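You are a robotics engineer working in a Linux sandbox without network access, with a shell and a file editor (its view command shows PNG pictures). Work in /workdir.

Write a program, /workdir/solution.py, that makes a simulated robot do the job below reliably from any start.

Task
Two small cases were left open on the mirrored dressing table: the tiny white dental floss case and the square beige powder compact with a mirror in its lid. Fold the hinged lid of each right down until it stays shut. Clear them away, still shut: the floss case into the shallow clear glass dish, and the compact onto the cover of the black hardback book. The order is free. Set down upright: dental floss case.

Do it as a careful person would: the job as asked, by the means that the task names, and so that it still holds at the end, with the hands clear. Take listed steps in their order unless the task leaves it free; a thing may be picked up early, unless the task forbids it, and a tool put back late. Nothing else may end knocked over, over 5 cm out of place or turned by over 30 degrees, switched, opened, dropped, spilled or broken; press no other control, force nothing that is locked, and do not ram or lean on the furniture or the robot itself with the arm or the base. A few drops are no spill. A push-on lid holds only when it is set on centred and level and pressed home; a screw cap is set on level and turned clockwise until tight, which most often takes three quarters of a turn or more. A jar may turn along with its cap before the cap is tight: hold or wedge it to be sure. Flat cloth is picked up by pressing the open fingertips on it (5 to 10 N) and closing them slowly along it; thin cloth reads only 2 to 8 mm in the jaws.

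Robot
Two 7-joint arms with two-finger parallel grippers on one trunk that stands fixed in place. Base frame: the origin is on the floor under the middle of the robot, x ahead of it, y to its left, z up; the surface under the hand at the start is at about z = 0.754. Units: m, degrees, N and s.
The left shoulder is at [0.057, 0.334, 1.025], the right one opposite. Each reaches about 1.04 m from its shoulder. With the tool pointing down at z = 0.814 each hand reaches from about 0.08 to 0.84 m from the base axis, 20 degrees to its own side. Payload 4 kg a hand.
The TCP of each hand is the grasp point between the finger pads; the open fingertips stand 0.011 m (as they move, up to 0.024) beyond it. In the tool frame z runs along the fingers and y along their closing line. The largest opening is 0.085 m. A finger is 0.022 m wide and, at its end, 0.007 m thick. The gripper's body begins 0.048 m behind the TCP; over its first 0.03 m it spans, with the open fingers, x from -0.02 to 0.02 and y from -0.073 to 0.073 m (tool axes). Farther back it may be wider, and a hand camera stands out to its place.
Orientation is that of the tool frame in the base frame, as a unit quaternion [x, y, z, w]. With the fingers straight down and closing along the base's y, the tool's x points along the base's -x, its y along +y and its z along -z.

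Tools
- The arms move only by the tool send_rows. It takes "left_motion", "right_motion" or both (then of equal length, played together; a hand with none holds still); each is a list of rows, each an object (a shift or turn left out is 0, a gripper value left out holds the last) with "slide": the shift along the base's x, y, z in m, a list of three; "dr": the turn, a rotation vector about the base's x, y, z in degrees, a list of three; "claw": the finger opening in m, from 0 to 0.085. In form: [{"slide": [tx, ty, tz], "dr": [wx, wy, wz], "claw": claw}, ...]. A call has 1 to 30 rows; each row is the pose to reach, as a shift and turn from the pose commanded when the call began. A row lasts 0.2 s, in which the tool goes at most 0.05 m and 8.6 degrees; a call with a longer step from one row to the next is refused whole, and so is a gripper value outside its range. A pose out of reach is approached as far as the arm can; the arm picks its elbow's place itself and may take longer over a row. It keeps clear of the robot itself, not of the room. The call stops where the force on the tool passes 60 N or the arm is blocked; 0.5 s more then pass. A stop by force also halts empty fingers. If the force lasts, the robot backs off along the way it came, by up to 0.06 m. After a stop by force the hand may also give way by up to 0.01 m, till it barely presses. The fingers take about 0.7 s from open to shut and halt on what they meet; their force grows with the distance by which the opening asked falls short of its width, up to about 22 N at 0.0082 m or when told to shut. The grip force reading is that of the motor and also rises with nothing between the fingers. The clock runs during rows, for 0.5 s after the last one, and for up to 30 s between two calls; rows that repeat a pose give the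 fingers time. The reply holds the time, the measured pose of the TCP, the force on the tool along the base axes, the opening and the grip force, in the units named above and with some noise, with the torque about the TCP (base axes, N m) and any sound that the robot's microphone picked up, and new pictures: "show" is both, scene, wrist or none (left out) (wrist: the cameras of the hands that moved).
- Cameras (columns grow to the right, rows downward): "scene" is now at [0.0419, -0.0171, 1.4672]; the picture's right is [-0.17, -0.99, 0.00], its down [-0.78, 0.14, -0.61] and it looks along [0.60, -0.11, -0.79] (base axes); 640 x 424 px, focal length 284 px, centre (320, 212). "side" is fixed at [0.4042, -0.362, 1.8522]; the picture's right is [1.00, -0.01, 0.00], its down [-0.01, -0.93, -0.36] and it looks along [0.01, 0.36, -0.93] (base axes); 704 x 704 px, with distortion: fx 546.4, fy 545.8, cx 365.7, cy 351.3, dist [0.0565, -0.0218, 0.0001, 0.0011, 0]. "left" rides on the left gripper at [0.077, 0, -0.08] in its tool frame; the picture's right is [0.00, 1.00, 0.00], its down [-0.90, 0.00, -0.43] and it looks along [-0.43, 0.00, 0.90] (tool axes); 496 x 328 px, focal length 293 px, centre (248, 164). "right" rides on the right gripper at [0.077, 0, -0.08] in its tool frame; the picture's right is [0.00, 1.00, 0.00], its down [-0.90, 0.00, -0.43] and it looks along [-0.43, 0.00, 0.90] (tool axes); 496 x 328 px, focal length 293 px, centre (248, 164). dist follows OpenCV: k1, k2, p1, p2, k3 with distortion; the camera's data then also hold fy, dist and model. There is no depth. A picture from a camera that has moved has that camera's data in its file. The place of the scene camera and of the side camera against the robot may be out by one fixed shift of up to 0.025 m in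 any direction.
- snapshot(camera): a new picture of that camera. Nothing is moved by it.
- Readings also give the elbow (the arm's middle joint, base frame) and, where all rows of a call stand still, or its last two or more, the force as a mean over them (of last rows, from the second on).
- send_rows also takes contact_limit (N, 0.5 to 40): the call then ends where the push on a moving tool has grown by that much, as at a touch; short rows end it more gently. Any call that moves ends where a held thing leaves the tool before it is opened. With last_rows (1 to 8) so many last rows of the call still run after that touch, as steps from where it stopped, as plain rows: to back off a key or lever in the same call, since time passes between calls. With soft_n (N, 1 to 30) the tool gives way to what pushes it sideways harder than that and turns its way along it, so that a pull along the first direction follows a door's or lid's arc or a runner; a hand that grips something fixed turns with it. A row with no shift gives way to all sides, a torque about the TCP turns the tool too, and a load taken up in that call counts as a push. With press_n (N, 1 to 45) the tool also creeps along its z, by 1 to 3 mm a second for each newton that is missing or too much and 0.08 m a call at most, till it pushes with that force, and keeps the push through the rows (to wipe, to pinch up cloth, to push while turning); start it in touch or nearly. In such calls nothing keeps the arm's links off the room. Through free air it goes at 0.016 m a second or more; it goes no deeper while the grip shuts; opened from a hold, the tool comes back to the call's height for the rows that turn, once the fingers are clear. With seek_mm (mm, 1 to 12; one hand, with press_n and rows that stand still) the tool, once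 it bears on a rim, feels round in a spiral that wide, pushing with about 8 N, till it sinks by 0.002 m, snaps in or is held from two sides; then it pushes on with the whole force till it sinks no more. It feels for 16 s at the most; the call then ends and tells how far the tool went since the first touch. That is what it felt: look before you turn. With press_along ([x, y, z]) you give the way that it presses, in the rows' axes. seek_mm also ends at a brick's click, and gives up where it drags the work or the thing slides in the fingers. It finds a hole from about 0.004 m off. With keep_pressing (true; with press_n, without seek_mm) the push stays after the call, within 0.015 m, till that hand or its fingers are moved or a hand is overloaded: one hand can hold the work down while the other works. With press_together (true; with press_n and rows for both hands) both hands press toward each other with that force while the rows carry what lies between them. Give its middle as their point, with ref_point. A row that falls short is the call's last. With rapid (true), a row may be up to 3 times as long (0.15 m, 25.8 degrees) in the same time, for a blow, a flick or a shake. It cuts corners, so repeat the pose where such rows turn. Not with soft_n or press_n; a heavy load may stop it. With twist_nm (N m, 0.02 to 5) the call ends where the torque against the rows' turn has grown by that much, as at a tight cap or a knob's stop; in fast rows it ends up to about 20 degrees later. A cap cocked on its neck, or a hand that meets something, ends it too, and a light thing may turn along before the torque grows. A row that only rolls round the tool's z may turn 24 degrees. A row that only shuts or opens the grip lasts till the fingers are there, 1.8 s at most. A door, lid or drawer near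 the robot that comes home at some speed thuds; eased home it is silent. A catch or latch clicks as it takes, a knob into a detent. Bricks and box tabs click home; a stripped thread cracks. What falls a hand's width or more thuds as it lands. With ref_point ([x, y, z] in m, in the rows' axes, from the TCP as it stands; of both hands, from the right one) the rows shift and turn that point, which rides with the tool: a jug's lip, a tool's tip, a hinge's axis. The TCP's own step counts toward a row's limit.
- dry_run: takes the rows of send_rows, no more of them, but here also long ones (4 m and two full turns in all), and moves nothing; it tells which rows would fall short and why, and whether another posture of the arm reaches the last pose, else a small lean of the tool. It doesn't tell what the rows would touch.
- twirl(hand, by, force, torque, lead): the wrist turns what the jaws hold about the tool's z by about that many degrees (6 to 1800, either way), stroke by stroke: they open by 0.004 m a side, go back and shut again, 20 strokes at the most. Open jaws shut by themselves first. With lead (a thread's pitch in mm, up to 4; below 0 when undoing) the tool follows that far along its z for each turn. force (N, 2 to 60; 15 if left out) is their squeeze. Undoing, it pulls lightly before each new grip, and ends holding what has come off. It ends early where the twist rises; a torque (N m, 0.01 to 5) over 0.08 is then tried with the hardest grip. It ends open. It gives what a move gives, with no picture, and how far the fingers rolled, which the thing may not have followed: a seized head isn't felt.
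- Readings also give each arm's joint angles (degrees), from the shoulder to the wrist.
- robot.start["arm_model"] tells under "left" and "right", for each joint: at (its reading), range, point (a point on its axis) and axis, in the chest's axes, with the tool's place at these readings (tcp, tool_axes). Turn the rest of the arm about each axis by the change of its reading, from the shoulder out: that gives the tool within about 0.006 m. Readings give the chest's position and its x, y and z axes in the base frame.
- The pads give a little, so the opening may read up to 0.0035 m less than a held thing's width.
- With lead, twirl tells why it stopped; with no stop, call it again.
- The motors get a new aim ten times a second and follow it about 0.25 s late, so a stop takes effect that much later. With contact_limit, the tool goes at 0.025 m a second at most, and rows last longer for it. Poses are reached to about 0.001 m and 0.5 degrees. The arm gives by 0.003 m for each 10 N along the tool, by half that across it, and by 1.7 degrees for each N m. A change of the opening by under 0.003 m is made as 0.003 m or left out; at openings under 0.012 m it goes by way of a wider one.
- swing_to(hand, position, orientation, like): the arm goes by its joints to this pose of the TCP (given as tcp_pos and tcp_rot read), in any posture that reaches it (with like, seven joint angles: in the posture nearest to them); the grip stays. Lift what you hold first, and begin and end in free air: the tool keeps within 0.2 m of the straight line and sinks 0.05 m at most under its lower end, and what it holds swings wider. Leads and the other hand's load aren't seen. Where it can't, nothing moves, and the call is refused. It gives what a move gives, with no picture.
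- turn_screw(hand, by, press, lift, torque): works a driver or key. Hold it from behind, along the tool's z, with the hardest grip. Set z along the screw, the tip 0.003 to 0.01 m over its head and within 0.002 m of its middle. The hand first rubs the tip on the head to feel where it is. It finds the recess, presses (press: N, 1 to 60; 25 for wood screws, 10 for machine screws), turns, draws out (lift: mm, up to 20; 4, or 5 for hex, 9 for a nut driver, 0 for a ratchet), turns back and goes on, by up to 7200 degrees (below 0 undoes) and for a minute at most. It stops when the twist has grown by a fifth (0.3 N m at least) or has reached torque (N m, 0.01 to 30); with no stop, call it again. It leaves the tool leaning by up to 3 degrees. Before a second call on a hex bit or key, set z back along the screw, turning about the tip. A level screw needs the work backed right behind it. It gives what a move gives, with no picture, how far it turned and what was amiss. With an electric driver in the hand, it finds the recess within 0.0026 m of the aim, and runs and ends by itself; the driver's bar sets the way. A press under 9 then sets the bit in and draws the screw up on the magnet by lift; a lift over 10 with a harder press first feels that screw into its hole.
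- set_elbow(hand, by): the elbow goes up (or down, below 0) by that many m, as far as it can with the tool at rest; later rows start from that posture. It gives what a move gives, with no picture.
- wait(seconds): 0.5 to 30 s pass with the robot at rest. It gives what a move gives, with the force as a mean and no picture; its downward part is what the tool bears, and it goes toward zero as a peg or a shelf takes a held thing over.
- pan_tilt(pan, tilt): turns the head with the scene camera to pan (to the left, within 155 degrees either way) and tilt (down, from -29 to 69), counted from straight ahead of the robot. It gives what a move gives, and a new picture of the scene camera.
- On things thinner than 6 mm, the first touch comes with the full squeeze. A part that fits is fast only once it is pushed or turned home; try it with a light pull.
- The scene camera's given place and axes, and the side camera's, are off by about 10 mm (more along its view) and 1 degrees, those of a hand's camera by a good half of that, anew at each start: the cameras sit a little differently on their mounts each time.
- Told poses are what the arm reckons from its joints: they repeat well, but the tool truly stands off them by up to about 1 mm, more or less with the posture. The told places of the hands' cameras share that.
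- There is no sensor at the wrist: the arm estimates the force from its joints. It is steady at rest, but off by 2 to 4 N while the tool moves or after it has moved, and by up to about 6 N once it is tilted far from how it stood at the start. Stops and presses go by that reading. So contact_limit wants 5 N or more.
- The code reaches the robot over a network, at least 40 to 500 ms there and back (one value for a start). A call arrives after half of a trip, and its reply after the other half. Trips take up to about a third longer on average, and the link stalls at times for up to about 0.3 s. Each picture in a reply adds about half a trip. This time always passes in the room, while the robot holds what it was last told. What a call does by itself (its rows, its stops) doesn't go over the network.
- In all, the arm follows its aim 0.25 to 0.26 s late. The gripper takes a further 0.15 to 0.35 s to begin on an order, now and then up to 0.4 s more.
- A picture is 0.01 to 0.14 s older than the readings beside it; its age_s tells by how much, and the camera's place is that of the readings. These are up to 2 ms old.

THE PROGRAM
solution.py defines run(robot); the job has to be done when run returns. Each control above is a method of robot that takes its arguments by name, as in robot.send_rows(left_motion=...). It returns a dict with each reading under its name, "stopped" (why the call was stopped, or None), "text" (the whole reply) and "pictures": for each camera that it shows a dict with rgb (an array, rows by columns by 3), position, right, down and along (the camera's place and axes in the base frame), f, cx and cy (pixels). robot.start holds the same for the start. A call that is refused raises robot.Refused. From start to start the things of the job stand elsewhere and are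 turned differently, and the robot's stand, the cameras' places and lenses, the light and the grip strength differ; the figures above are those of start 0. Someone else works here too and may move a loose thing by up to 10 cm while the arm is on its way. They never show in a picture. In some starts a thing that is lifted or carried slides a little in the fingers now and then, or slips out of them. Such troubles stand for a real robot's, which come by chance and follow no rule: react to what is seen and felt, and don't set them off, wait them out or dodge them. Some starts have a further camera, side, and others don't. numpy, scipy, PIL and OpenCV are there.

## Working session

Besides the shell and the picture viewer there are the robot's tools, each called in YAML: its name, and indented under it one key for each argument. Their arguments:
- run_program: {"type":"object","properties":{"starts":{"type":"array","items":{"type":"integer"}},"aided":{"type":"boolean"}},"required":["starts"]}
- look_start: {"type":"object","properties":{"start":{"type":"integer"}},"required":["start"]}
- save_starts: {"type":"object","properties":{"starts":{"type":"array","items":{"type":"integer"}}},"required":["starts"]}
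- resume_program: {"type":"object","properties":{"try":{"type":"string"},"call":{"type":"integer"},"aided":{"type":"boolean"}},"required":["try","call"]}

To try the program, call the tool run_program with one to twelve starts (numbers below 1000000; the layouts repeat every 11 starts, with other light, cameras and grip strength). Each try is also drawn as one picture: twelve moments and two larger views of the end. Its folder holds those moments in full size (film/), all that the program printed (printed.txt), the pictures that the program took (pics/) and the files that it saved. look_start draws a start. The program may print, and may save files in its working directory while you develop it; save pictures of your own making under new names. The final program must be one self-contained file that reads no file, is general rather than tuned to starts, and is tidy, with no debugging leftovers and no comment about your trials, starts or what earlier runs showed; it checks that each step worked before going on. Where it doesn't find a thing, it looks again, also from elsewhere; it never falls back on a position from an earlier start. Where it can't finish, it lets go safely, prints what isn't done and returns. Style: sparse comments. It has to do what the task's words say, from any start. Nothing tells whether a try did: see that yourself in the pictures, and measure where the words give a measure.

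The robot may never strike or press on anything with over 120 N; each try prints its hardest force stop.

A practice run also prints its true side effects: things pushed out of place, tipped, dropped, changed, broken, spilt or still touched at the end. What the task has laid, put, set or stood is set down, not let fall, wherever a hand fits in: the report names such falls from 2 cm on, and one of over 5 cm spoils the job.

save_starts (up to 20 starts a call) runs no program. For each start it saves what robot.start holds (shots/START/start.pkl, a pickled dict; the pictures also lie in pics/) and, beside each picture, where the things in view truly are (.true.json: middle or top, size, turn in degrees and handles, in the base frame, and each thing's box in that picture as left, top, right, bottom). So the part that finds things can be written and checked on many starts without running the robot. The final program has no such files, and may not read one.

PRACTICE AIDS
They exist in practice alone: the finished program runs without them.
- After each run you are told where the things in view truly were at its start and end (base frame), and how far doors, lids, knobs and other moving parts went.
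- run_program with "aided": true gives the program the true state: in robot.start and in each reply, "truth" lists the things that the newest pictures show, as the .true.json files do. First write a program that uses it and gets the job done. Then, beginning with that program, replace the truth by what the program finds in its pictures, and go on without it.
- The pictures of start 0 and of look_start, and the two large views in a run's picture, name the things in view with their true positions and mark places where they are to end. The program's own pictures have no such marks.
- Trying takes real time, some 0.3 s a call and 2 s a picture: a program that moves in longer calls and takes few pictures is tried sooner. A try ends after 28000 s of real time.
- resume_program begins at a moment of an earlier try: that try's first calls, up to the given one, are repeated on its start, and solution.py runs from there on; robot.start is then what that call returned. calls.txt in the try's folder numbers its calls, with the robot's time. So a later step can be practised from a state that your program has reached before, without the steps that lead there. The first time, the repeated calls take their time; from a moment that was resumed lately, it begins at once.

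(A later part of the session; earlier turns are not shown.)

View /workdir/runs/021_start200/film.png

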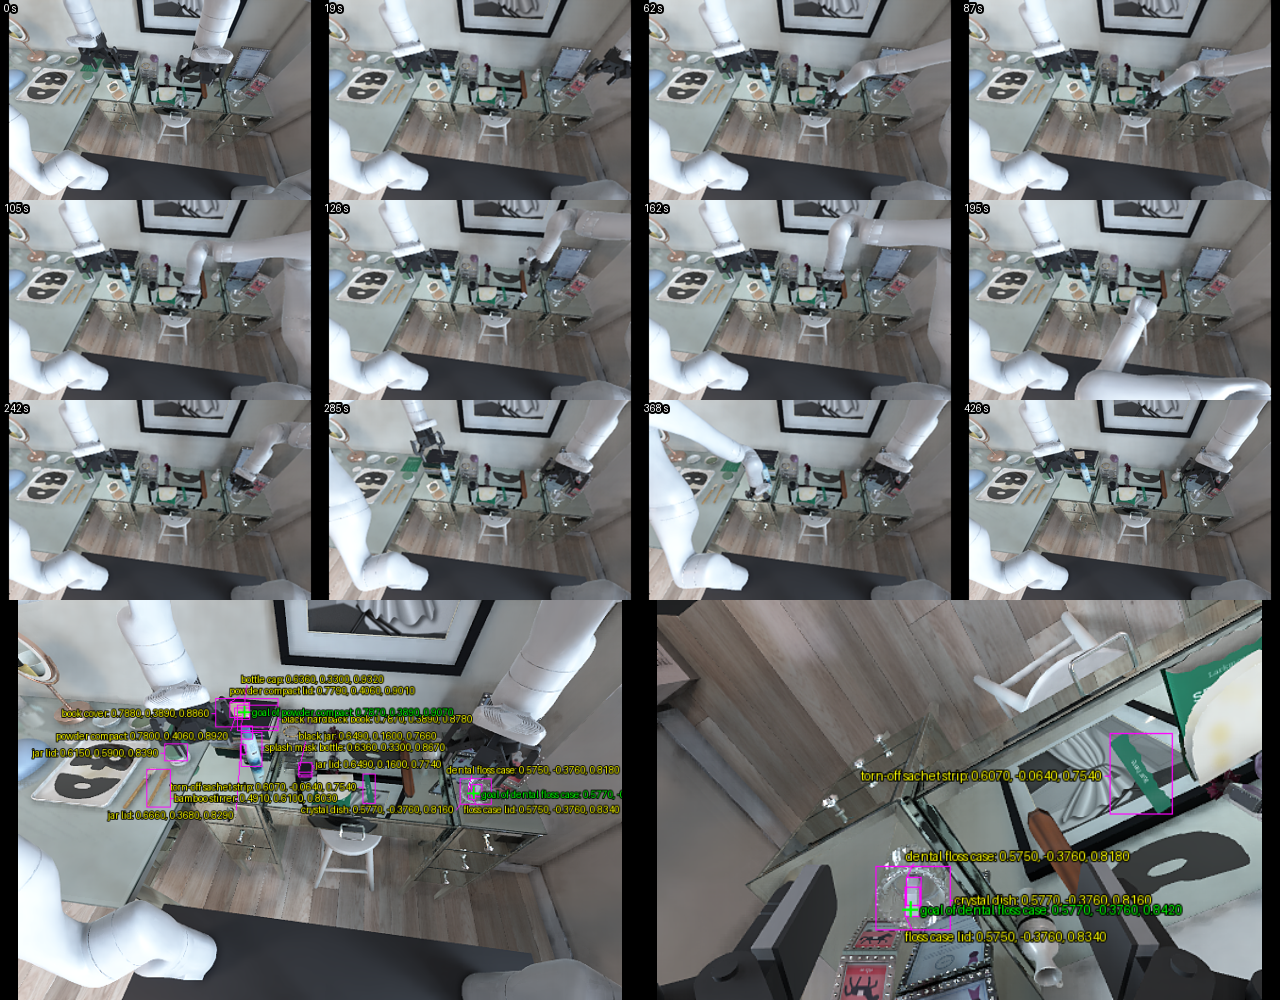

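run_program:
  starts: [206,207,208,209,210,211]
  aided: false

```text
start 206: the program ran to its end; ended at 337 s after 118 calls; force stops 0; side effects: none; picture: runs/022_start206/film.png
truly, at the start (base frame, m): floss case lid middle [0.543, -0.13, 0.781], turned to 100.7 degrees (shut 0.0, open 115.0); powder compact lid middle [0.569, 0.299, 0.845], turned to 100.0 degrees (shut 0.0, open 125.0); dental floss case middle [0.542, -0.147, 0.767], turned -3.0 degrees; crystal dish middle [0.501, -0.45, 0.816], turned -91.0 degrees; powder compact middle [0.545, 0.334, 0.805], turned 124.0 degrees; black hardback book middle [0.787, 0.389, 0.878], turned 180.0 degrees; bottle cap middle [0.636, 0.33, 0.932], turned -150.0 degrees; splash mask bottle middle [0.636, 0.33, 0.867], turned -150.0 degrees; torn-off sachet strip middle [0.607, -0.064, 0.754], its own corners [[0.654, -0.044, 0.754], [0.549, -0.062, 0.754], [0.547, -0.085, 0.754], [0.67, -0.063, 0.754]], 100% lying open; torn mask sachet middle [0.57, 0.055, 0.758], its own corners [[0.64, -0.01, 0.757], [0.644, 0.115, 0.757], [0.503, 0.119, 0.76], [0.497, -0.005, 0.759]], 100% lying open; used backing paper middle [0.594, 0.051, 0.763], its own corners [[0.531, 0.093, 0.764], [0.545, 0.095, 0.764], [0.583, -0.001, 0.765], [0.568, -0.003, 0.761]], 58% lying open; jar lid middle [0.666, 0.368, 0.829], turned -90.0 degrees; flower stopper middle [0.741, 0.066, 0.851], turned -128.0 degrees; jar lid middle [0.649, 0.16, 0.774], turned -90.0 degrees; small glass jar middle [0.666, 0.368, 0.816], turned -90.0 degrees; black jar middle [0.649, 0.16, 0.766], turned -90.0 degrees
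truly, at the end (base frame, m): floss case lid middle [0.5, -0.449, 0.834], turned to -0.0 degrees (shut 0.0, open 115.0); powder compact lid middle [0.78, 0.402, 0.901], turned to -0.0 degrees (shut 0.0, open 125.0); dental floss case middle [0.5, -0.449, 0.818], turned -30.0 degrees; crystal dish middle [0.501, -0.45, 0.816], turned -91.0 degrees; powder compact middle [0.78, 0.402, 0.892], turned 105.0 degrees; black hardback book middle [0.787, 0.389, 0.878], turned 180.0 degrees; bottle cap middle [0.636, 0.33, 0.932], turned -150.0 degrees; splash mask bottle middle [0.636, 0.33, 0.867], turned -150.0 degrees; jar lid middle [0.666, 0.368, 0.829], turned -90.0 degrees; small glass jar middle [0.666, 0.368, 0.816], turned -90.0 degrees; torn-off sachet strip middle [0.607, -0.064, 0.754], its own corners [[0.654, -0.044, 0.754], [0.549, -0.062, 0.754], [0.547, -0.085, 0.754], [0.67, -0.063, 0.754]], 100% lying open; jar lid middle [0.615, 0.59, 0.839], turned -90.0 degrees; bamboo stirrer middle [0.491, 0.61, 0.803], turned 3.0 degrees; jar lid middle [0.649, 0.16, 0.774], turned -90.0 degrees; book cover middle [0.788, 0.389, 0.886], turned to -0.0 degrees (shut 0.0, open 175.0); black jar middle [0.649, 0.16, 0.766], turned -90.0 degrees
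truly, parts that move: floss case lid turns from 0 (shut) to 115 (open) degrees: 100.7 at the start, -0 to 100.8 on the way, -0 at the end; powder compact lid turns from 0 (shut) to 125 (open) degrees: 100 at the start, -0 to 100 on the way, -0 at the end; book cover turns from 0 (shut) to 175 (open) degrees: -0 at the start, -0 to -0 on the way, -0 at the end; dressing table wide drawer slides from 0 (shut) to 257 (open) mm: 0 at the start, 0 to 0 on the way, 0 at the end; dressing table top right drawer slides from 0 (shut) to 273 (open) mm: 0 at the start, 0 to 0 on the way, 0 at the end; dressing table second right drawer slides from 0 (shut) to 273 (open) mm: 0 at the start, 0 to 0 on the way, 0 at the end; jewelry box top drawer slides from 0 (shut) to 95 (open) mm: 0 at the start, 0 to 0 on the way, 0 at the end; dressing table top left drawer slides from 0 (shut) to 273 (open) mm: 0 at the start, 0 to 0 on the way, 0 at the end
The floss case is shut and in its place.
The powder compact is shut and in its place.

start 207: the program ran to its end; ended at 299 s after 110 calls; force stops 0; side effects: none; picture: runs/022_start207/film.png
truly, at the start (base frame, m): floss case lid middle [0.477, -0.286, 0.781], turned to 100.7 degrees (shut 0.0, open 115.0); powder compact lid middle [0.48, 0.22, 0.845], turned to 100.0 degrees (shut 0.0, open 125.0); dental floss case middle [0.494, -0.285, 0.767], turned 94.0 degrees; crystal dish middle [0.496, -0.521, 0.816], turned 1.0 degrees; powder compact middle [0.465, 0.26, 0.805], turned 111.0 degrees; black hardback book middle [0.736, 0.339, 0.878], turned 180.0 degrees; bottle cap middle [0.585, 0.28, 0.932], turned -150.0 degrees; splash mask bottle middle [0.585, 0.28, 0.867], turned -150.0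 degrees; jar lid middle [0.616, 0.318, 0.829], turned -90.0 degrees; jar lid middle [0.599, 0.11, 0.774], turned -90.0 degrees; small glass jar middle [0.616, 0.318, 0.816], turned -90.0 degrees; gold beaded ring middle [0.69, 0.112, 0.837], turned 180.0 degrees; torn-off sachet strip middle [0.557, -0.114, 0.754], its own corners [[0.604, -0.094, 0.754], [0.499, -0.112, 0.754], [0.497, -0.135, 0.754], [0.62, -0.113, 0.754]], 100% lying open; black jar middle [0.599, 0.11, 0.766], turned -90.0 degrees; gold bead bracelet middle [0.709, 0.173, 0.839], turned -140.0 degrees; purple stone middle [0.742, 0.117, 0.888], turned -156.0 degrees
truly, at the end (base frame, m): floss case lid middle [0.496, -0.521, 0.834], turned to -0.0 degrees (shut 0.0, open 115.0); powder compact lid middle [0.728, 0.354, 0.901], turned to -0.0 degrees (shut 0.0, open 125.0); dental floss case middle [0.496, -0.521, 0.818], turned 150.0 degrees; crystal dish middle [0.496, -0.521, 0.816], turned 1.0 degrees; powder compact middle [0.728, 0.354, 0.892], turned 15.0 degrees; black hardback book middle [0.737, 0.339, 0.878], turned 180.0 degrees; bottle cap middle [0.585, 0.28, 0.932], turned -150.0 degrees; splash mask bottle middle [0.585, 0.28, 0.867], turned -150.0 degrees; jar lid middle [0.616, 0.318, 0.829], turned -90.0 degrees; small glass jar middle [0.616, 0.318, 0.816], turned -90.0 degrees; jar lid middle [0.565, 0.54, 0.839], turned -90.0 degrees; bamboo stirrer middle [0.441, 0.56, 0.803], turned 3.0 degrees; torn-off sachet strip middle [0.557, -0.114, 0.754], its own corners [[0.604, -0.094, 0.754], [0.499, -0.112, 0.754], [0.497, -0.135, 0.754], [0.62, -0.113, 0.754]], 100% lying open; clay mask jar middle [0.565, 0.54, 0.821], turned -90.0 degrees; book cover middle [0.738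, 0.339, 0.886], turned to -0.0 degrees (shut 0.0, open 175.0); green hardback book middle [0.736, 0.353, 0.852], turned -180.0 degrees
truly, parts that move: floss case lid turns from 0 (shut) to 115 (open) degrees: 100.7 at the start, -0 to 101.1 on the way, -0 at the end; powder compact lid turns from 0 (shut) to 125 (open) degrees: 100 at the start, -0 to 100 on the way, -0 at the end; book cover turns from 0 (shut) to 175 (open) degrees: -0 at the start, -0 to -0 on the way, -0 at the end; dressing table top right drawer slides from 0 (shut) to 273 (open) mm: 0 at the start, 0 to 0 on the way, 0 at the end; dressing table wide drawer slides from 0 (shut) to 257 (open) mm: 0 at the start, 0 to 0 on the way, 0 at the end; dressing table second right drawer slides from 0 (shut) to 273 (open) mm: 0 at the start, 0 to 0 on the way, 0 at the end; jewelry box top drawer slides from 0 (shut) to 95 (open) mm: 0 at the start, 0 to 0 on the way, 0 at the end; dressing table top left drawer slides from 0 (shut) to 273 (open) mm: 0 at the start, 0 to 0 on the way, 0 at the end
The floss case is shut and in its place.
The powder compact is shut and in its place.

start 208: the program ran to its end; ended at 326 s after 112 calls; force stops 0; side effects: none; picture: runs/022_start208/film.png
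truly, at the start (base frame, m): floss case lid middle [0.521, -0.164, 0.781], turned to 100.7 degrees (shut 0.0, open 115.0); powder compact lid middle [0.504, 0.394, 0.845], turned to 100.0 degrees (shut 0.0, open 125.0); dental floss case middle [0.504, -0.167, 0.767], turned -80.0 degrees; crystal dish middle [0.489, -0.455, 0.816], turned 28.0 degrees; powder compact middle [0.473, 0.365, 0.805], turned -137.0 degrees; black hardback book middle [0.736, 0.339, 0.878], turned 180.0 degrees; bottle cap middle [0.585, 0.28, 0.932], turned -150.0 degrees; splash mask bottle middle [0.585, 0.28, 0.867], turned -150.0 degrees; torn-off sachet strip middle [0.557, -0.114, 0.754], its own corners [[0.604, -0.094, 0.754], [0.499, -0.112, 0.754], [0.497, -0.135, 0.754], [0.62, -0.113, 0.754]], 100% lying open; torn mask sachet middle [0.52, 0.005, 0.758], its own corners [[0.59, -0.06, 0.757], [0.594, 0.065, 0.757], [0.453, 0.069, 0.76], [0.447, -0.055, 0.759]], 100% lying open; used backing paper middle [0.544, 0.001, 0.763], its own corners [[0.481, 0.043, 0.764], [0.495, 0.045, 0.764], [0.533, -0.051, 0.765], [0.518, -0.053, 0.761]], 58% lying open; jar lid middle [0.616, 0.318, 0.829], turned -90.0 degrees; flower stopper middle [0.691, 0.016, 0.851], turned -128.0 degrees; small glass jar middle [0.616, 0.318, 0.816], turned -90.0 degrees; jar lid middle [0.565, 0.54, 0.839], turned -90.0 degrees; book cover middle [0.738, 0.339, 0.886], turned to -0.0 degrees (shut 0.0, open 175.0)
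truly, at the end (base frame, m): floss case lid middle [0.487, -0.455, 0.834], turned to -0.0 degrees (shut 0.0, open 115.0); powder compact lid middle [0.729, 0.354, 0.901], turned to -0.0 degrees (shut 0.0, open 125.0); dental floss case middle [0.487, -0.455, 0.818], turned -30.0 degrees; crystal dish middle [0.489, -0.455, 0.816], turned 28.0 degrees; powder compact middle [0.729, 0.354, 0.892], turned -165.0 degrees; black hardback book middle [0.737, 0.339, 0.878], turned 180.0 degrees; bottle cap middle [0.585, 0.28, 0.932], turned -150.0 degrees; splash mask bottle middle [0.585, 0.28, 0.867], turned -150.0 degrees; jar lid middle [0.616, 0.318, 0.829], turned -90.0 degrees; small glass jar middle [0.616, 0.318, 0.816], turned -90.0 degrees; jar lid middle [0.565, 0.54, 0.839], turned -90.0 degrees; bamboo stirrer middle [0.441, 0.56, 0.803], turned 3.0 degrees; torn-off sachet strip middle [0.557, -0.114, 0.754], its own corners [[0.604, -0.094, 0.754], [0.499, -0.112, 0.754], [0.497, -0.135, 0.754], [0.62, -0.113, 0.754]], 100% lying open; book cover middle [0.738, 0.339, 0.886], turned to -0.0 degrees (shut 0.0, open 175.0); clay mask jar middle [0.565, 0.54, 0.821], turned -90.0 degrees; green hardback book middle [0.736, 0.353, 0.852], turned -180.0 degrees
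truly, parts that move: floss case lid turns from 0 (shut) to 115 (open) degrees: 100.7 at the start, -0 to 100.8 on the way, -0 at the end; powder compact lid turns from 0 (shut) to 125 (open) degrees: 100 at the start, -0 to 100 on the way, -0 at the end; book cover turns from 0 (shut) to 175 (open) degrees: -0 at the start, -0 to -0 on the way, -0 at the end; dressing table top right drawer slides from 0 (shut) to 273 (open) mm: 0 at the start, 0 to 0 on the way, 0 at the end; dressing table wide drawer slides from 0 (shut) to 257 (open) mm: 0 at the start, 0 to 0 on the way, 0 at the end; dressing table second right drawer slides from 0 (shut) to 273 (open) mm: 0 at the start, 0 to 0 on the way, 0 at the end; jewelry box top drawer slides from 0 (shut) to 95 (open) mm: 0 at the start, 0 to 0 on the way, 0 at the end; dressing table top left drawer slides from 0 (shut) to 273 (open) mm: 0 at the start, 0 to 0 on the way, 0 at the end
The floss case is shut and in its place.
The powder compact is shut and in its place.

start 209: the program ran to its end; ended at 326 s after 112 calls; force stops 0; side effects: none; picture: runs/022_start209/film.png
truly, at the start (base frame, m): floss case lid middle [0.475, -0.16, 0.781], turned to 100.7 degrees (shut 0.0, open 115.0); powder compact lid middle [0.495, 0.336, 0.845], turned to 100.0 degrees (shut 0.0, open 125.0); dental floss case middle [0.491, -0.154, 0.767], turned 109.0 degrees; crystal dish middle [0.57, -0.428, 0.816], turned 104.0 degrees; powder compact middle [0.456, 0.354, 0.805], turned 155.0 degrees; black hardback book middle [0.736, 0.339, 0.878], turned 180.0 degrees; bottle cap middle [0.585, 0.28, 0.932], turned -150.0 degrees; splash mask bottle middle [0.585, 0.28, 0.867], turned -150.0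 degrees; jar lid middle [0.616, 0.318, 0.829], turned -90.0 degrees; small glass jar middle [0.616, 0.318, 0.816], turned -90.0 degrees; jar lid middle [0.565, 0.54, 0.839], turned -90.0 degrees; book cover middle [0.738, 0.339, 0.886], turned to -0.0 degrees (shut 0.0, open 175.0); clay mask jar middle [0.565, 0.54, 0.821], turned -90.0 degrees; bamboo stirrer middle [0.441, 0.56, 0.803], turned 3.0 degrees; flower stopper middle [0.691, 0.016, 0.851], turned -128.0 degrees; green hardback book middle [0.736, 0.353, 0.852], turned -180.0 degrees
truly, at the end (base frame, m): floss case lid middle [0.57, -0.429, 0.834], turned to -0.0 degrees (shut 0.0, open 115.0); powder compact lid middle [0.729, 0.352, 0.901], turned to -0.0 degrees (shut 0.0, open 125.0); dental floss case middle [0.57, -0.429, 0.818], turned 150.0 degrees; crystal dish middle [0.57, -0.428, 0.816], turned 104.0 degrees; powder compact middle [0.729, 0.352, 0.892], turned -165.0 degrees; black hardback book middle [0.737, 0.339, 0.878], turned 180.0 degrees; bottle cap middle [0.585, 0.28, 0.932], turned -150.0 degrees; splash mask bottle middle [0.585, 0.28, 0.867], turned -150.0 degrees; jar lid middle [0.616, 0.318, 0.829], turned -90.0 degrees; small glass jar middle [0.616, 0.318, 0.816], turned -90.0 degrees; jar lid middle [0.565, 0.54, 0.839], turned -90.0 degrees; bamboo stirrer middle [0.441, 0.56, 0.803], turned 3.0 degrees; torn-off sachet strip middle [0.557, -0.114, 0.754], its own corners [[0.604, -0.094, 0.754], [0.499, -0.112, 0.754], [0.497, -0.135, 0.754], [0.62, -0.113, 0.754]], 100% lying open; book cover middle [0.738, 0.339, 0.886], turned to -0.0 degrees (shut 0.0, open 175.0); clay mask jar middle [0.565, 0.54, 0.821], turned -90.0 degrees; green hardback book middle [0.736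, 0.353, 0.852], turned -180.0 degrees
truly, parts that move: floss case lid turns from 0 (shut) to 115 (open) degrees: 100.7 at the start, -0 to 100.7 on the way, -0 at the end; powder compact lid turns from 0 (shut) to 125 (open) degrees: 100 at the start, -0 to 100 on the way, -0 at the end; book cover turns from 0 (shut) to 175 (open) degrees: -0 at the start, -0 to -0 on the way, -0 at the end; dressing table top right drawer slides from 0 (shut) to 273 (open) mm: 0 at the start, 0 to 0 on the way, 0 at the end; dressing table wide drawer slides from 0 (shut) to 257 (open) mm: 0 at the start, 0 to 0 on the way, 0 at the end; dressing table second right drawer slides from 0 (shut) to 273 (open) mm: 0 at the start, 0 to 0 on the way, 0 at the end; jewelry box top drawer slides from 0 (shut) to 95 (open) mm: 0 at the start, 0 to 0 on the way, 0 at the end; dressing table top left drawer slides from 0 (shut) to 273 (open) mm: 0 at the start, 0 to 0 on the way, 0 at the end
The floss case is shut and in its place.
The powder compact is shut and in its place.

start 210: the program ran to its end; ended at 327 s after 120 calls; force stops 0; side effects: none; picture: runs/022_start210/film.png
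truly, at the start (base frame, m): floss case lid middle [0.534, -0.187, 0.781], turned to 100.7 degrees (shut 0.0, open 115.0); powder compact lid middle [0.593, 0.368, 0.845], turned to 100.0 degrees (shut 0.0, open 125.0); dental floss case middle [0.534, -0.17, 0.767], turned -178.0 degrees; crystal dish middle [0.509, -0.394, 0.816], turned 160.0 degrees; powder compact middle [0.55, 0.37, 0.805], turned 177.0 degrees; black hardback book middle [0.787, 0.389, 0.878], turned 180.0 degrees; bottle cap middle [0.636, 0.33, 0.932], turned -150.0 degrees; splash mask bottle middle [0.636, 0.33, 0.867], turned -150.0 degrees; jar lid middle [0.666, 0.368, 0.829], turned -90.0 degrees; small glass jar middle [0.666, 0.368, 0.816], turned -90.0 degrees; jar lid middle [0.615, 0.59, 0.839], turned -90.0 degrees; bamboo stirrer middle [0.491, 0.61, 0.803], turned 3.0 degrees; book cover middle [0.788, 0.389, 0.886], turned to -0.0 degrees (shut 0.0, open 175.0); clay mask jar middle [0.615, 0.59, 0.821], turned -90.0 degrees; jar lid middle [0.649, 0.16, 0.774], turned -90.0 degrees; green hardback book middle [0.786, 0.403, 0.852], turned -180.0 degrees
truly, at the end (base frame, m): floss case lid middle [0.508, -0.394, 0.834], turned to -0.0 degrees (shut 0.0, open 115.0); powder compact lid middle [0.779, 0.404, 0.901], turned to -0.0 degrees (shut 0.0, open 125.0); dental floss case middle [0.508, -0.394, 0.818], turned -30.0 degrees; crystal dish middle [0.509, -0.394, 0.816], turned 160.0 degrees; powder compact middle [0.78, 0.405, 0.892], turned -165.0 degrees; black hardback book middle [0.787, 0.389, 0.878], turned 180.0 degrees; bottle cap middle [0.636, 0.33, 0.932], turned -150.0 degrees; splash mask bottle middle [0.636, 0.33, 0.867], turned -150.0 degrees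; jar lid middle [0.666, 0.368, 0.829], turned -90.0 degrees; small glass jar middle [0.666, 0.368, 0.816], turned -90.0 degrees; torn-off sachet strip middle [0.607, -0.064, 0.754], its own corners [[0.654, -0.044, 0.754], [0.549, -0.062, 0.754], [0.547, -0.085, 0.754], [0.67, -0.063, 0.754]], 100% lying open; jar lid middle [0.615, 0.59, 0.839], turned -90.0 degrees; bamboo stirrer middle [0.491, 0.61, 0.803], turned 3.0 degrees; jar lid middle [0.649, 0.16, 0.774], turned -90.0 degrees; book cover middle [0.788, 0.389, 0.886], turned to -0.0 degrees (shut 0.0, open 175.0); black jar middle [0.649, 0.16, 0.766], turned -90.0 degrees
truly, parts that move: floss case lid turns from 0 (shut) to 115 (open) degrees: 100.7 at the start, -0 to 101.3 on the way, -0 at the end; powder compact lid turns from 0 (shut) to 125 (open) degrees: 100 at the start, -0 to 100 on the way, -0 at the end; book cover turns from 0 (shut) to 175 (open) degrees: -0 at the start, -0 to -0 on the way, -0 at the end; dressing table wide drawer slides from 0 (shut) to 257 (open) mm: 0 at the start, 0 to 0 on the way, 0 at the end; dressing table top right drawer slides from 0 (shut) to 273 (open) mm: 0 at the start, 0 to 0 on the way, 0 at the end; dressing table second right drawer slides from 0 (shut) to 273 (open) mm: 0 at the start, 0 to 0 on the way, 0 at the end; jewelry box top drawer slides from 0 (shut) to 95 (open) mm: 0 at the start, 0 to 0 on the way, 0 at the end; dressing table top left drawer slides from 0 (shut) to 273 (open) mm: 0 at the start, 0 to 0 on the way, 0 at the end
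The floss case is shut and in its place.
The powder compact is shut and in its place.

start 211: the program ran to its end; ended at 351 s after 128 calls; force stops 0; side effects: none; picture: runs/022_start211/film.png
truly, at the start (base frame, m): floss case lid middle [0.511, -0.038, 0.781], turned to 100.7 degrees (shut 0.0, open 115.0); powder compact lid middle [0.536, 0.385, 0.845], turned to 100.0 degrees (shut 0.0, open 125.0); dental floss case middle [0.511, -0.055, 0.767], turned -1.0 degrees; crystal dish middle [0.577, -0.376, 0.816], turned -41.0 degrees; powder compact middle [0.509, 0.352, 0.805], turned -129.0 degrees; black hardback book middle [0.786, 0.39, 0.878], turned 180.0 degrees; bottle cap middle [0.635, 0.33, 0.932], turned -150.0 degrees; splash mask bottle middle [0.635, 0.33, 0.867], turned -150.0 degrees; jar lid middle [0.666, 0.368, 0.829], turned -90.0 degrees; small glass jar middle [0.666, 0.368, 0.816], turned -90.0 degrees; jar lid middle [0.615, 0.59, 0.839], turned -90.0 degrees; bamboo stirrer middle [0.49, 0.61, 0.803], turned 3.0 degrees; clay mask jar middle [0.615, 0.59, 0.821], turned -90.0 degrees; torn-off sachet strip middle [0.607, -0.064, 0.754], its own corners [[0.654, -0.043, 0.754], [0.549, -0.061, 0.754], [0.547, -0.085, 0.754], [0.67, -0.063, 0.754]], 100% lying open; book cover middle [0.788, 0.39, 0.886], turned to -0.0 degrees (shut 0.0, open 175.0); torn mask sachet middle [0.57, 0.055, 0.758], its own corners [[0.64, -0.01, 0.757], [0.644, 0.115, 0.757], [0.503, 0.119, 0.76], [0.497, -0.005, 0.759]], 100% lying open
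truly, at the end (base frame, m): floss case lid middle [0.578, -0.377, 0.834], turned to -0.0 degrees (shut 0.0, open 115.0); powder compact lid middle [0.777, 0.405, 0.901], turned to -0.0 degrees (shut 0.0, open 125.0); dental floss case middle [0.578, -0.377, 0.818], turned -30.0 degrees; crystal dish middle [0.577, -0.376, 0.816], turned -41.0 degrees; powder compact middle [0.778, 0.405, 0.892], turned -165.0 degrees; black hardback book middle [0.787, 0.389, 0.878], turned 180.0 degrees; bottle cap middle [0.635, 0.33, 0.932], turned -150.0 degrees; splash mask bottle middle [0.635, 0.33, 0.867], turned -150.0 degrees; jar lid middle [0.666, 0.368, 0.829], turned -90.0 degrees; small glass jar middle [0.666, 0.368, 0.816], turned -90.0 degrees; torn-off sachet strip middle [0.607, -0.064, 0.754], its own corners [[0.654, -0.043, 0.754], [0.549, -0.061, 0.754], [0.547, -0.085, 0.754], [0.67, -0.063, 0.754]], 100% lying open; bamboo stirrer middle [0.49, 0.61, 0.803], turned 3.0 degrees; jar lid middle [0.615, 0.59, 0.839], turned -90.0 degrees; jar lid middle [0.649, 0.161, 0.774], turned -90.0 degrees; book cover middle [0.788, 0.389, 0.886], turned to -0.0 degrees (shut 0.0, open 175.0); black jar middle [0.649, 0.161, 0.766], turned -90.0 degrees
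truly, parts that move: floss case lid turns from 0 (shut) to 115 (open) degrees: 100.7 at the start, -0 to 101.3 on the way, -0 at the end; powder compact lid turns from 0 (shut) to 125 (open) degrees: 100 at the start, -0 to 100 on the way, -0 at the end; book cover turns from 0 (shut) to 175 (open) degrees: -0 at the start, -0 to -0 on the way, -0 at the end; dressing table wide drawer slides from 0 (shut) to 257 (open) mm: 0 at the start, 0 to 0 on the way, 0 at the end; dressing table top right drawer slides from 0 (shut) to 273 (open) mm: 0 at the start, 0 to 0 on the way, 0 at the end; dressing table second right drawer slides from 0 (shut) to 273 (open) mm: 0 at the start, 0 to 0 on the way, 0 at the end; jewelry box top drawer slides from 0 (shut) to 95 (open) mm: 0 at the start, 0 to 0 on the way, 0 at the end; dressing table top left drawer slides from 0 (shut) to 273 (open) mm: 0 at the start, 0 to 0 on the way, 0 at the end
The floss case is shut and in its place.
The powder compact is shut and in its place.
```

```bash
cd /workdir && ls runs/021_start200 && head -c 1200 runs/021_start200/calls.txt; echo; for d in runs/021_* runs/022_*; do echo "== $d $(wc -l < $d/calls.txt)"; grep -i -n "left the\|leaves\|slip\|thud\|lost\|fell\|blocked" $d/calls.txt | cut -c1-220 | head -5; done
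```

```text
calls.txt
film
film.png
pics
printed.txt
solution.py
1 2.5 s swing_to
2 6.3 s swing_to
3 7.9 s send_rows
4 10.0 s send_rows
5 12.4 s send_rows
6 14.8 s send_rows
7 16.9 s send_rows
8 18.8 s send_rows
9 31.8 s send_rows
10 33.8 s send_rows
11 35.9 s send_rows
12 41.0 s send_rows
13 43.0 s send_rows
14 45.1 s send_rows
15 50.6 s send_rows
16 52.5 s send_rows
17 53.3 s send_rows
18 55.4 s send_rows
19 62.0 s send_rows
20 63.9 s send_rows
21 65.3 s send_rows
22 66.7 s send_rows
23 68.7 s send_rows
24 70.8 s send_rows
25 76.2 s send_rows
26 78.0 s send_rows
27 78.8 s send_rows
28 80.5 s send_rows
29 87.0 s send_rows
30 88.9 s send_rows
31 90.4 s send_rows
32 91.8 s send_rows
33 93.9 s send_rows
34 96.0 s send_rows
35 99.4 s send_rows
36 102.4 s send_rows
37 103.9 s send_rows
38 104.7 s send_rows
39 106.3 s send_rows
40 109.0 s send_rows
41 109.8 s send_rows
42 111.4 s send_rows
43 116.3 s send_rows
44 117.6 s send_rows
45 118.8 s send_rows
46 120.8 s send_rows
47 122.9 s send_rows
48 125.9 s send_rows
49 127.9 s send_rows
50 130.0 s send_rows
51 136.5 s send_rows
52 139.4 s send_rows
53 141.1 s send_rows
54 141.9 s send_rows
55 143.5 s send_rows
56 145.5 s send_rows
57 146.3 s send_rows
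58 147.8 s send_rows
59 153.2 s send_rows
60 158.2 s
== runs/021_start200 161
== runs/021_start201 110
== runs/021_start202 119
== runs/021_start203 112
== runs/021_start204 113
== runs/021_start205 113
== runs/022_start206 118
== runs/022_start207 110
== runs/022_start208 112
== runs/022_start209 112
== runs/022_start210 120
== runs/022_start211 128
```

```bash
cd /workdir && for d in runs/021_* runs/022_*; do echo "$d right: $(ls $d/pics | grep -c 'right.png') left: $(ls $d/pics | grep -c 'left.png') swings: $(grep -c swing $d/calls.txt)"; done; ls runs/021_start200/pics | grep png | tr '\n' ' '; cat > sheet2.py <<'E'
import sys,glob,cv2,numpy as np,os
run,side,a,b=sys.argv[1],sys.argv[2],int(sys.argv[3]),int(sys.argv[4])
fs=[f for f in sorted(glob.glob(f'runs/{run}/pics/*_{side}.png')) if a<=int(os.path.basename(f)[:3])<=b]
ims=[]
for f in fs:
    im=cv2.resize(cv2.imread(f),(310,205),interpolation=cv2.INTER_AREA)
    cv2.putText(im,os.path.basename(f)[:3],(3,16),0,0.55,(0,255,255),2); ims.append(im)
while len(ims)%5: ims.append(np.zeros_like(ims[0]))
cv2.imwrite(sys.argv[5],np.vstack([np.hstack(ims[i:i+5]) for i in range(0,len(ims),5)]))
E
```

```text
runs/021_start200 right: 54 left: 28 swings: 5
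runs/021_start201 right: 34 left: 27 swings: 4
runs/021_start202 right: 40 left: 28 swings: 4
runs/021_start203 right: 34 left: 28 swings: 4
runs/021_start204 right: 34 left: 27 swings: 4
runs/021_start205 right: 34 left: 28 swings: 4
runs/022_start206 right: 40 left: 28 swings: 4
runs/022_start207 right: 33 left: 28 swings: 4
runs/022_start208 right: 34 left: 28 swings: 4
runs/022_start209 right: 34 left: 28 swings: 4
runs/022_start210 right: 40 left: 28 swings: 4
runs/022_start211 right: 44 left: 28 swings: 4
000_left.png 000_right.png 000_scene.png 000_side.png 004_right.png 005_right.png 006_right.png 008_right.png 009_right.png 010_right.png 012_right.png 014_right.png 015_right.png 016_right.png 018_right.png 019_right.png 020_right.png 023_right.png 029_right.png 030_right.png 032_right.png 033_right.png 036_right.png 042_right.png 043_right.png 045_right.png 046_right.png 054_right.png 057_right.png 060_right.png 061_right.png 062_right.png 063_right.png 065_right.png 066_right.png 067_right.png 075_right.png 077_right.png 084_right.png 085_right.png 086_right.png 087_right.png 095_right.png 106_right.png 107_right.png 108_right.png 109_right.png 116_right.png 118_right.png 120_right.png 125_right.png 126_right.png 128_right.png 129_right.png 134_right.png 136_right.png 137_right.png 141_left.png 142_left.png 144_left.png 145_left.png 146_left.png 147_left.png 149_left.png 150_left.png 151_left.png 152_left.png 153_left.png 154_left.png 157_left.png 162_left.png 163_left.png 165_left.png 166_left.png 173_left.png 175_left.png 176_left.png 182_left.png 183_left.png 184_left.png 185_left.png 191_left.png 192_left.png 193_left.png 
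```

```bash
cd /workdir && python sheet2.py 021_start200 right 42 129 v/a.png && python sheet2.py 022_start211 right 14 90 v/b.png; ls runs/022_start211/pics | grep right.png | tr '\n' ' '
```

```text
000_right.png 007_right.png 009_right.png 010_right.png 011_right.png 013_right.png 014_right.png 015_right.png 017_right.png 018_right.png 019_right.png 021_right.png 022_right.png 023_right.png 026_right.png 028_right.png 030_right.png 031_right.png 032_right.png 035_right.png 037_right.png 039_right.png 040_right.png 041_right.png 044_right.png 050_right.png 051_right.png 053_right.png 054_right.png 057_right.png 063_right.png 064_right.png 065_right.png 067_right.png 074_right.png 076_right.png 078_right.png 084_right.png 085_right.png 086_right.png 087_right.png 093_right.png 094_right.png 096_right.png 
```

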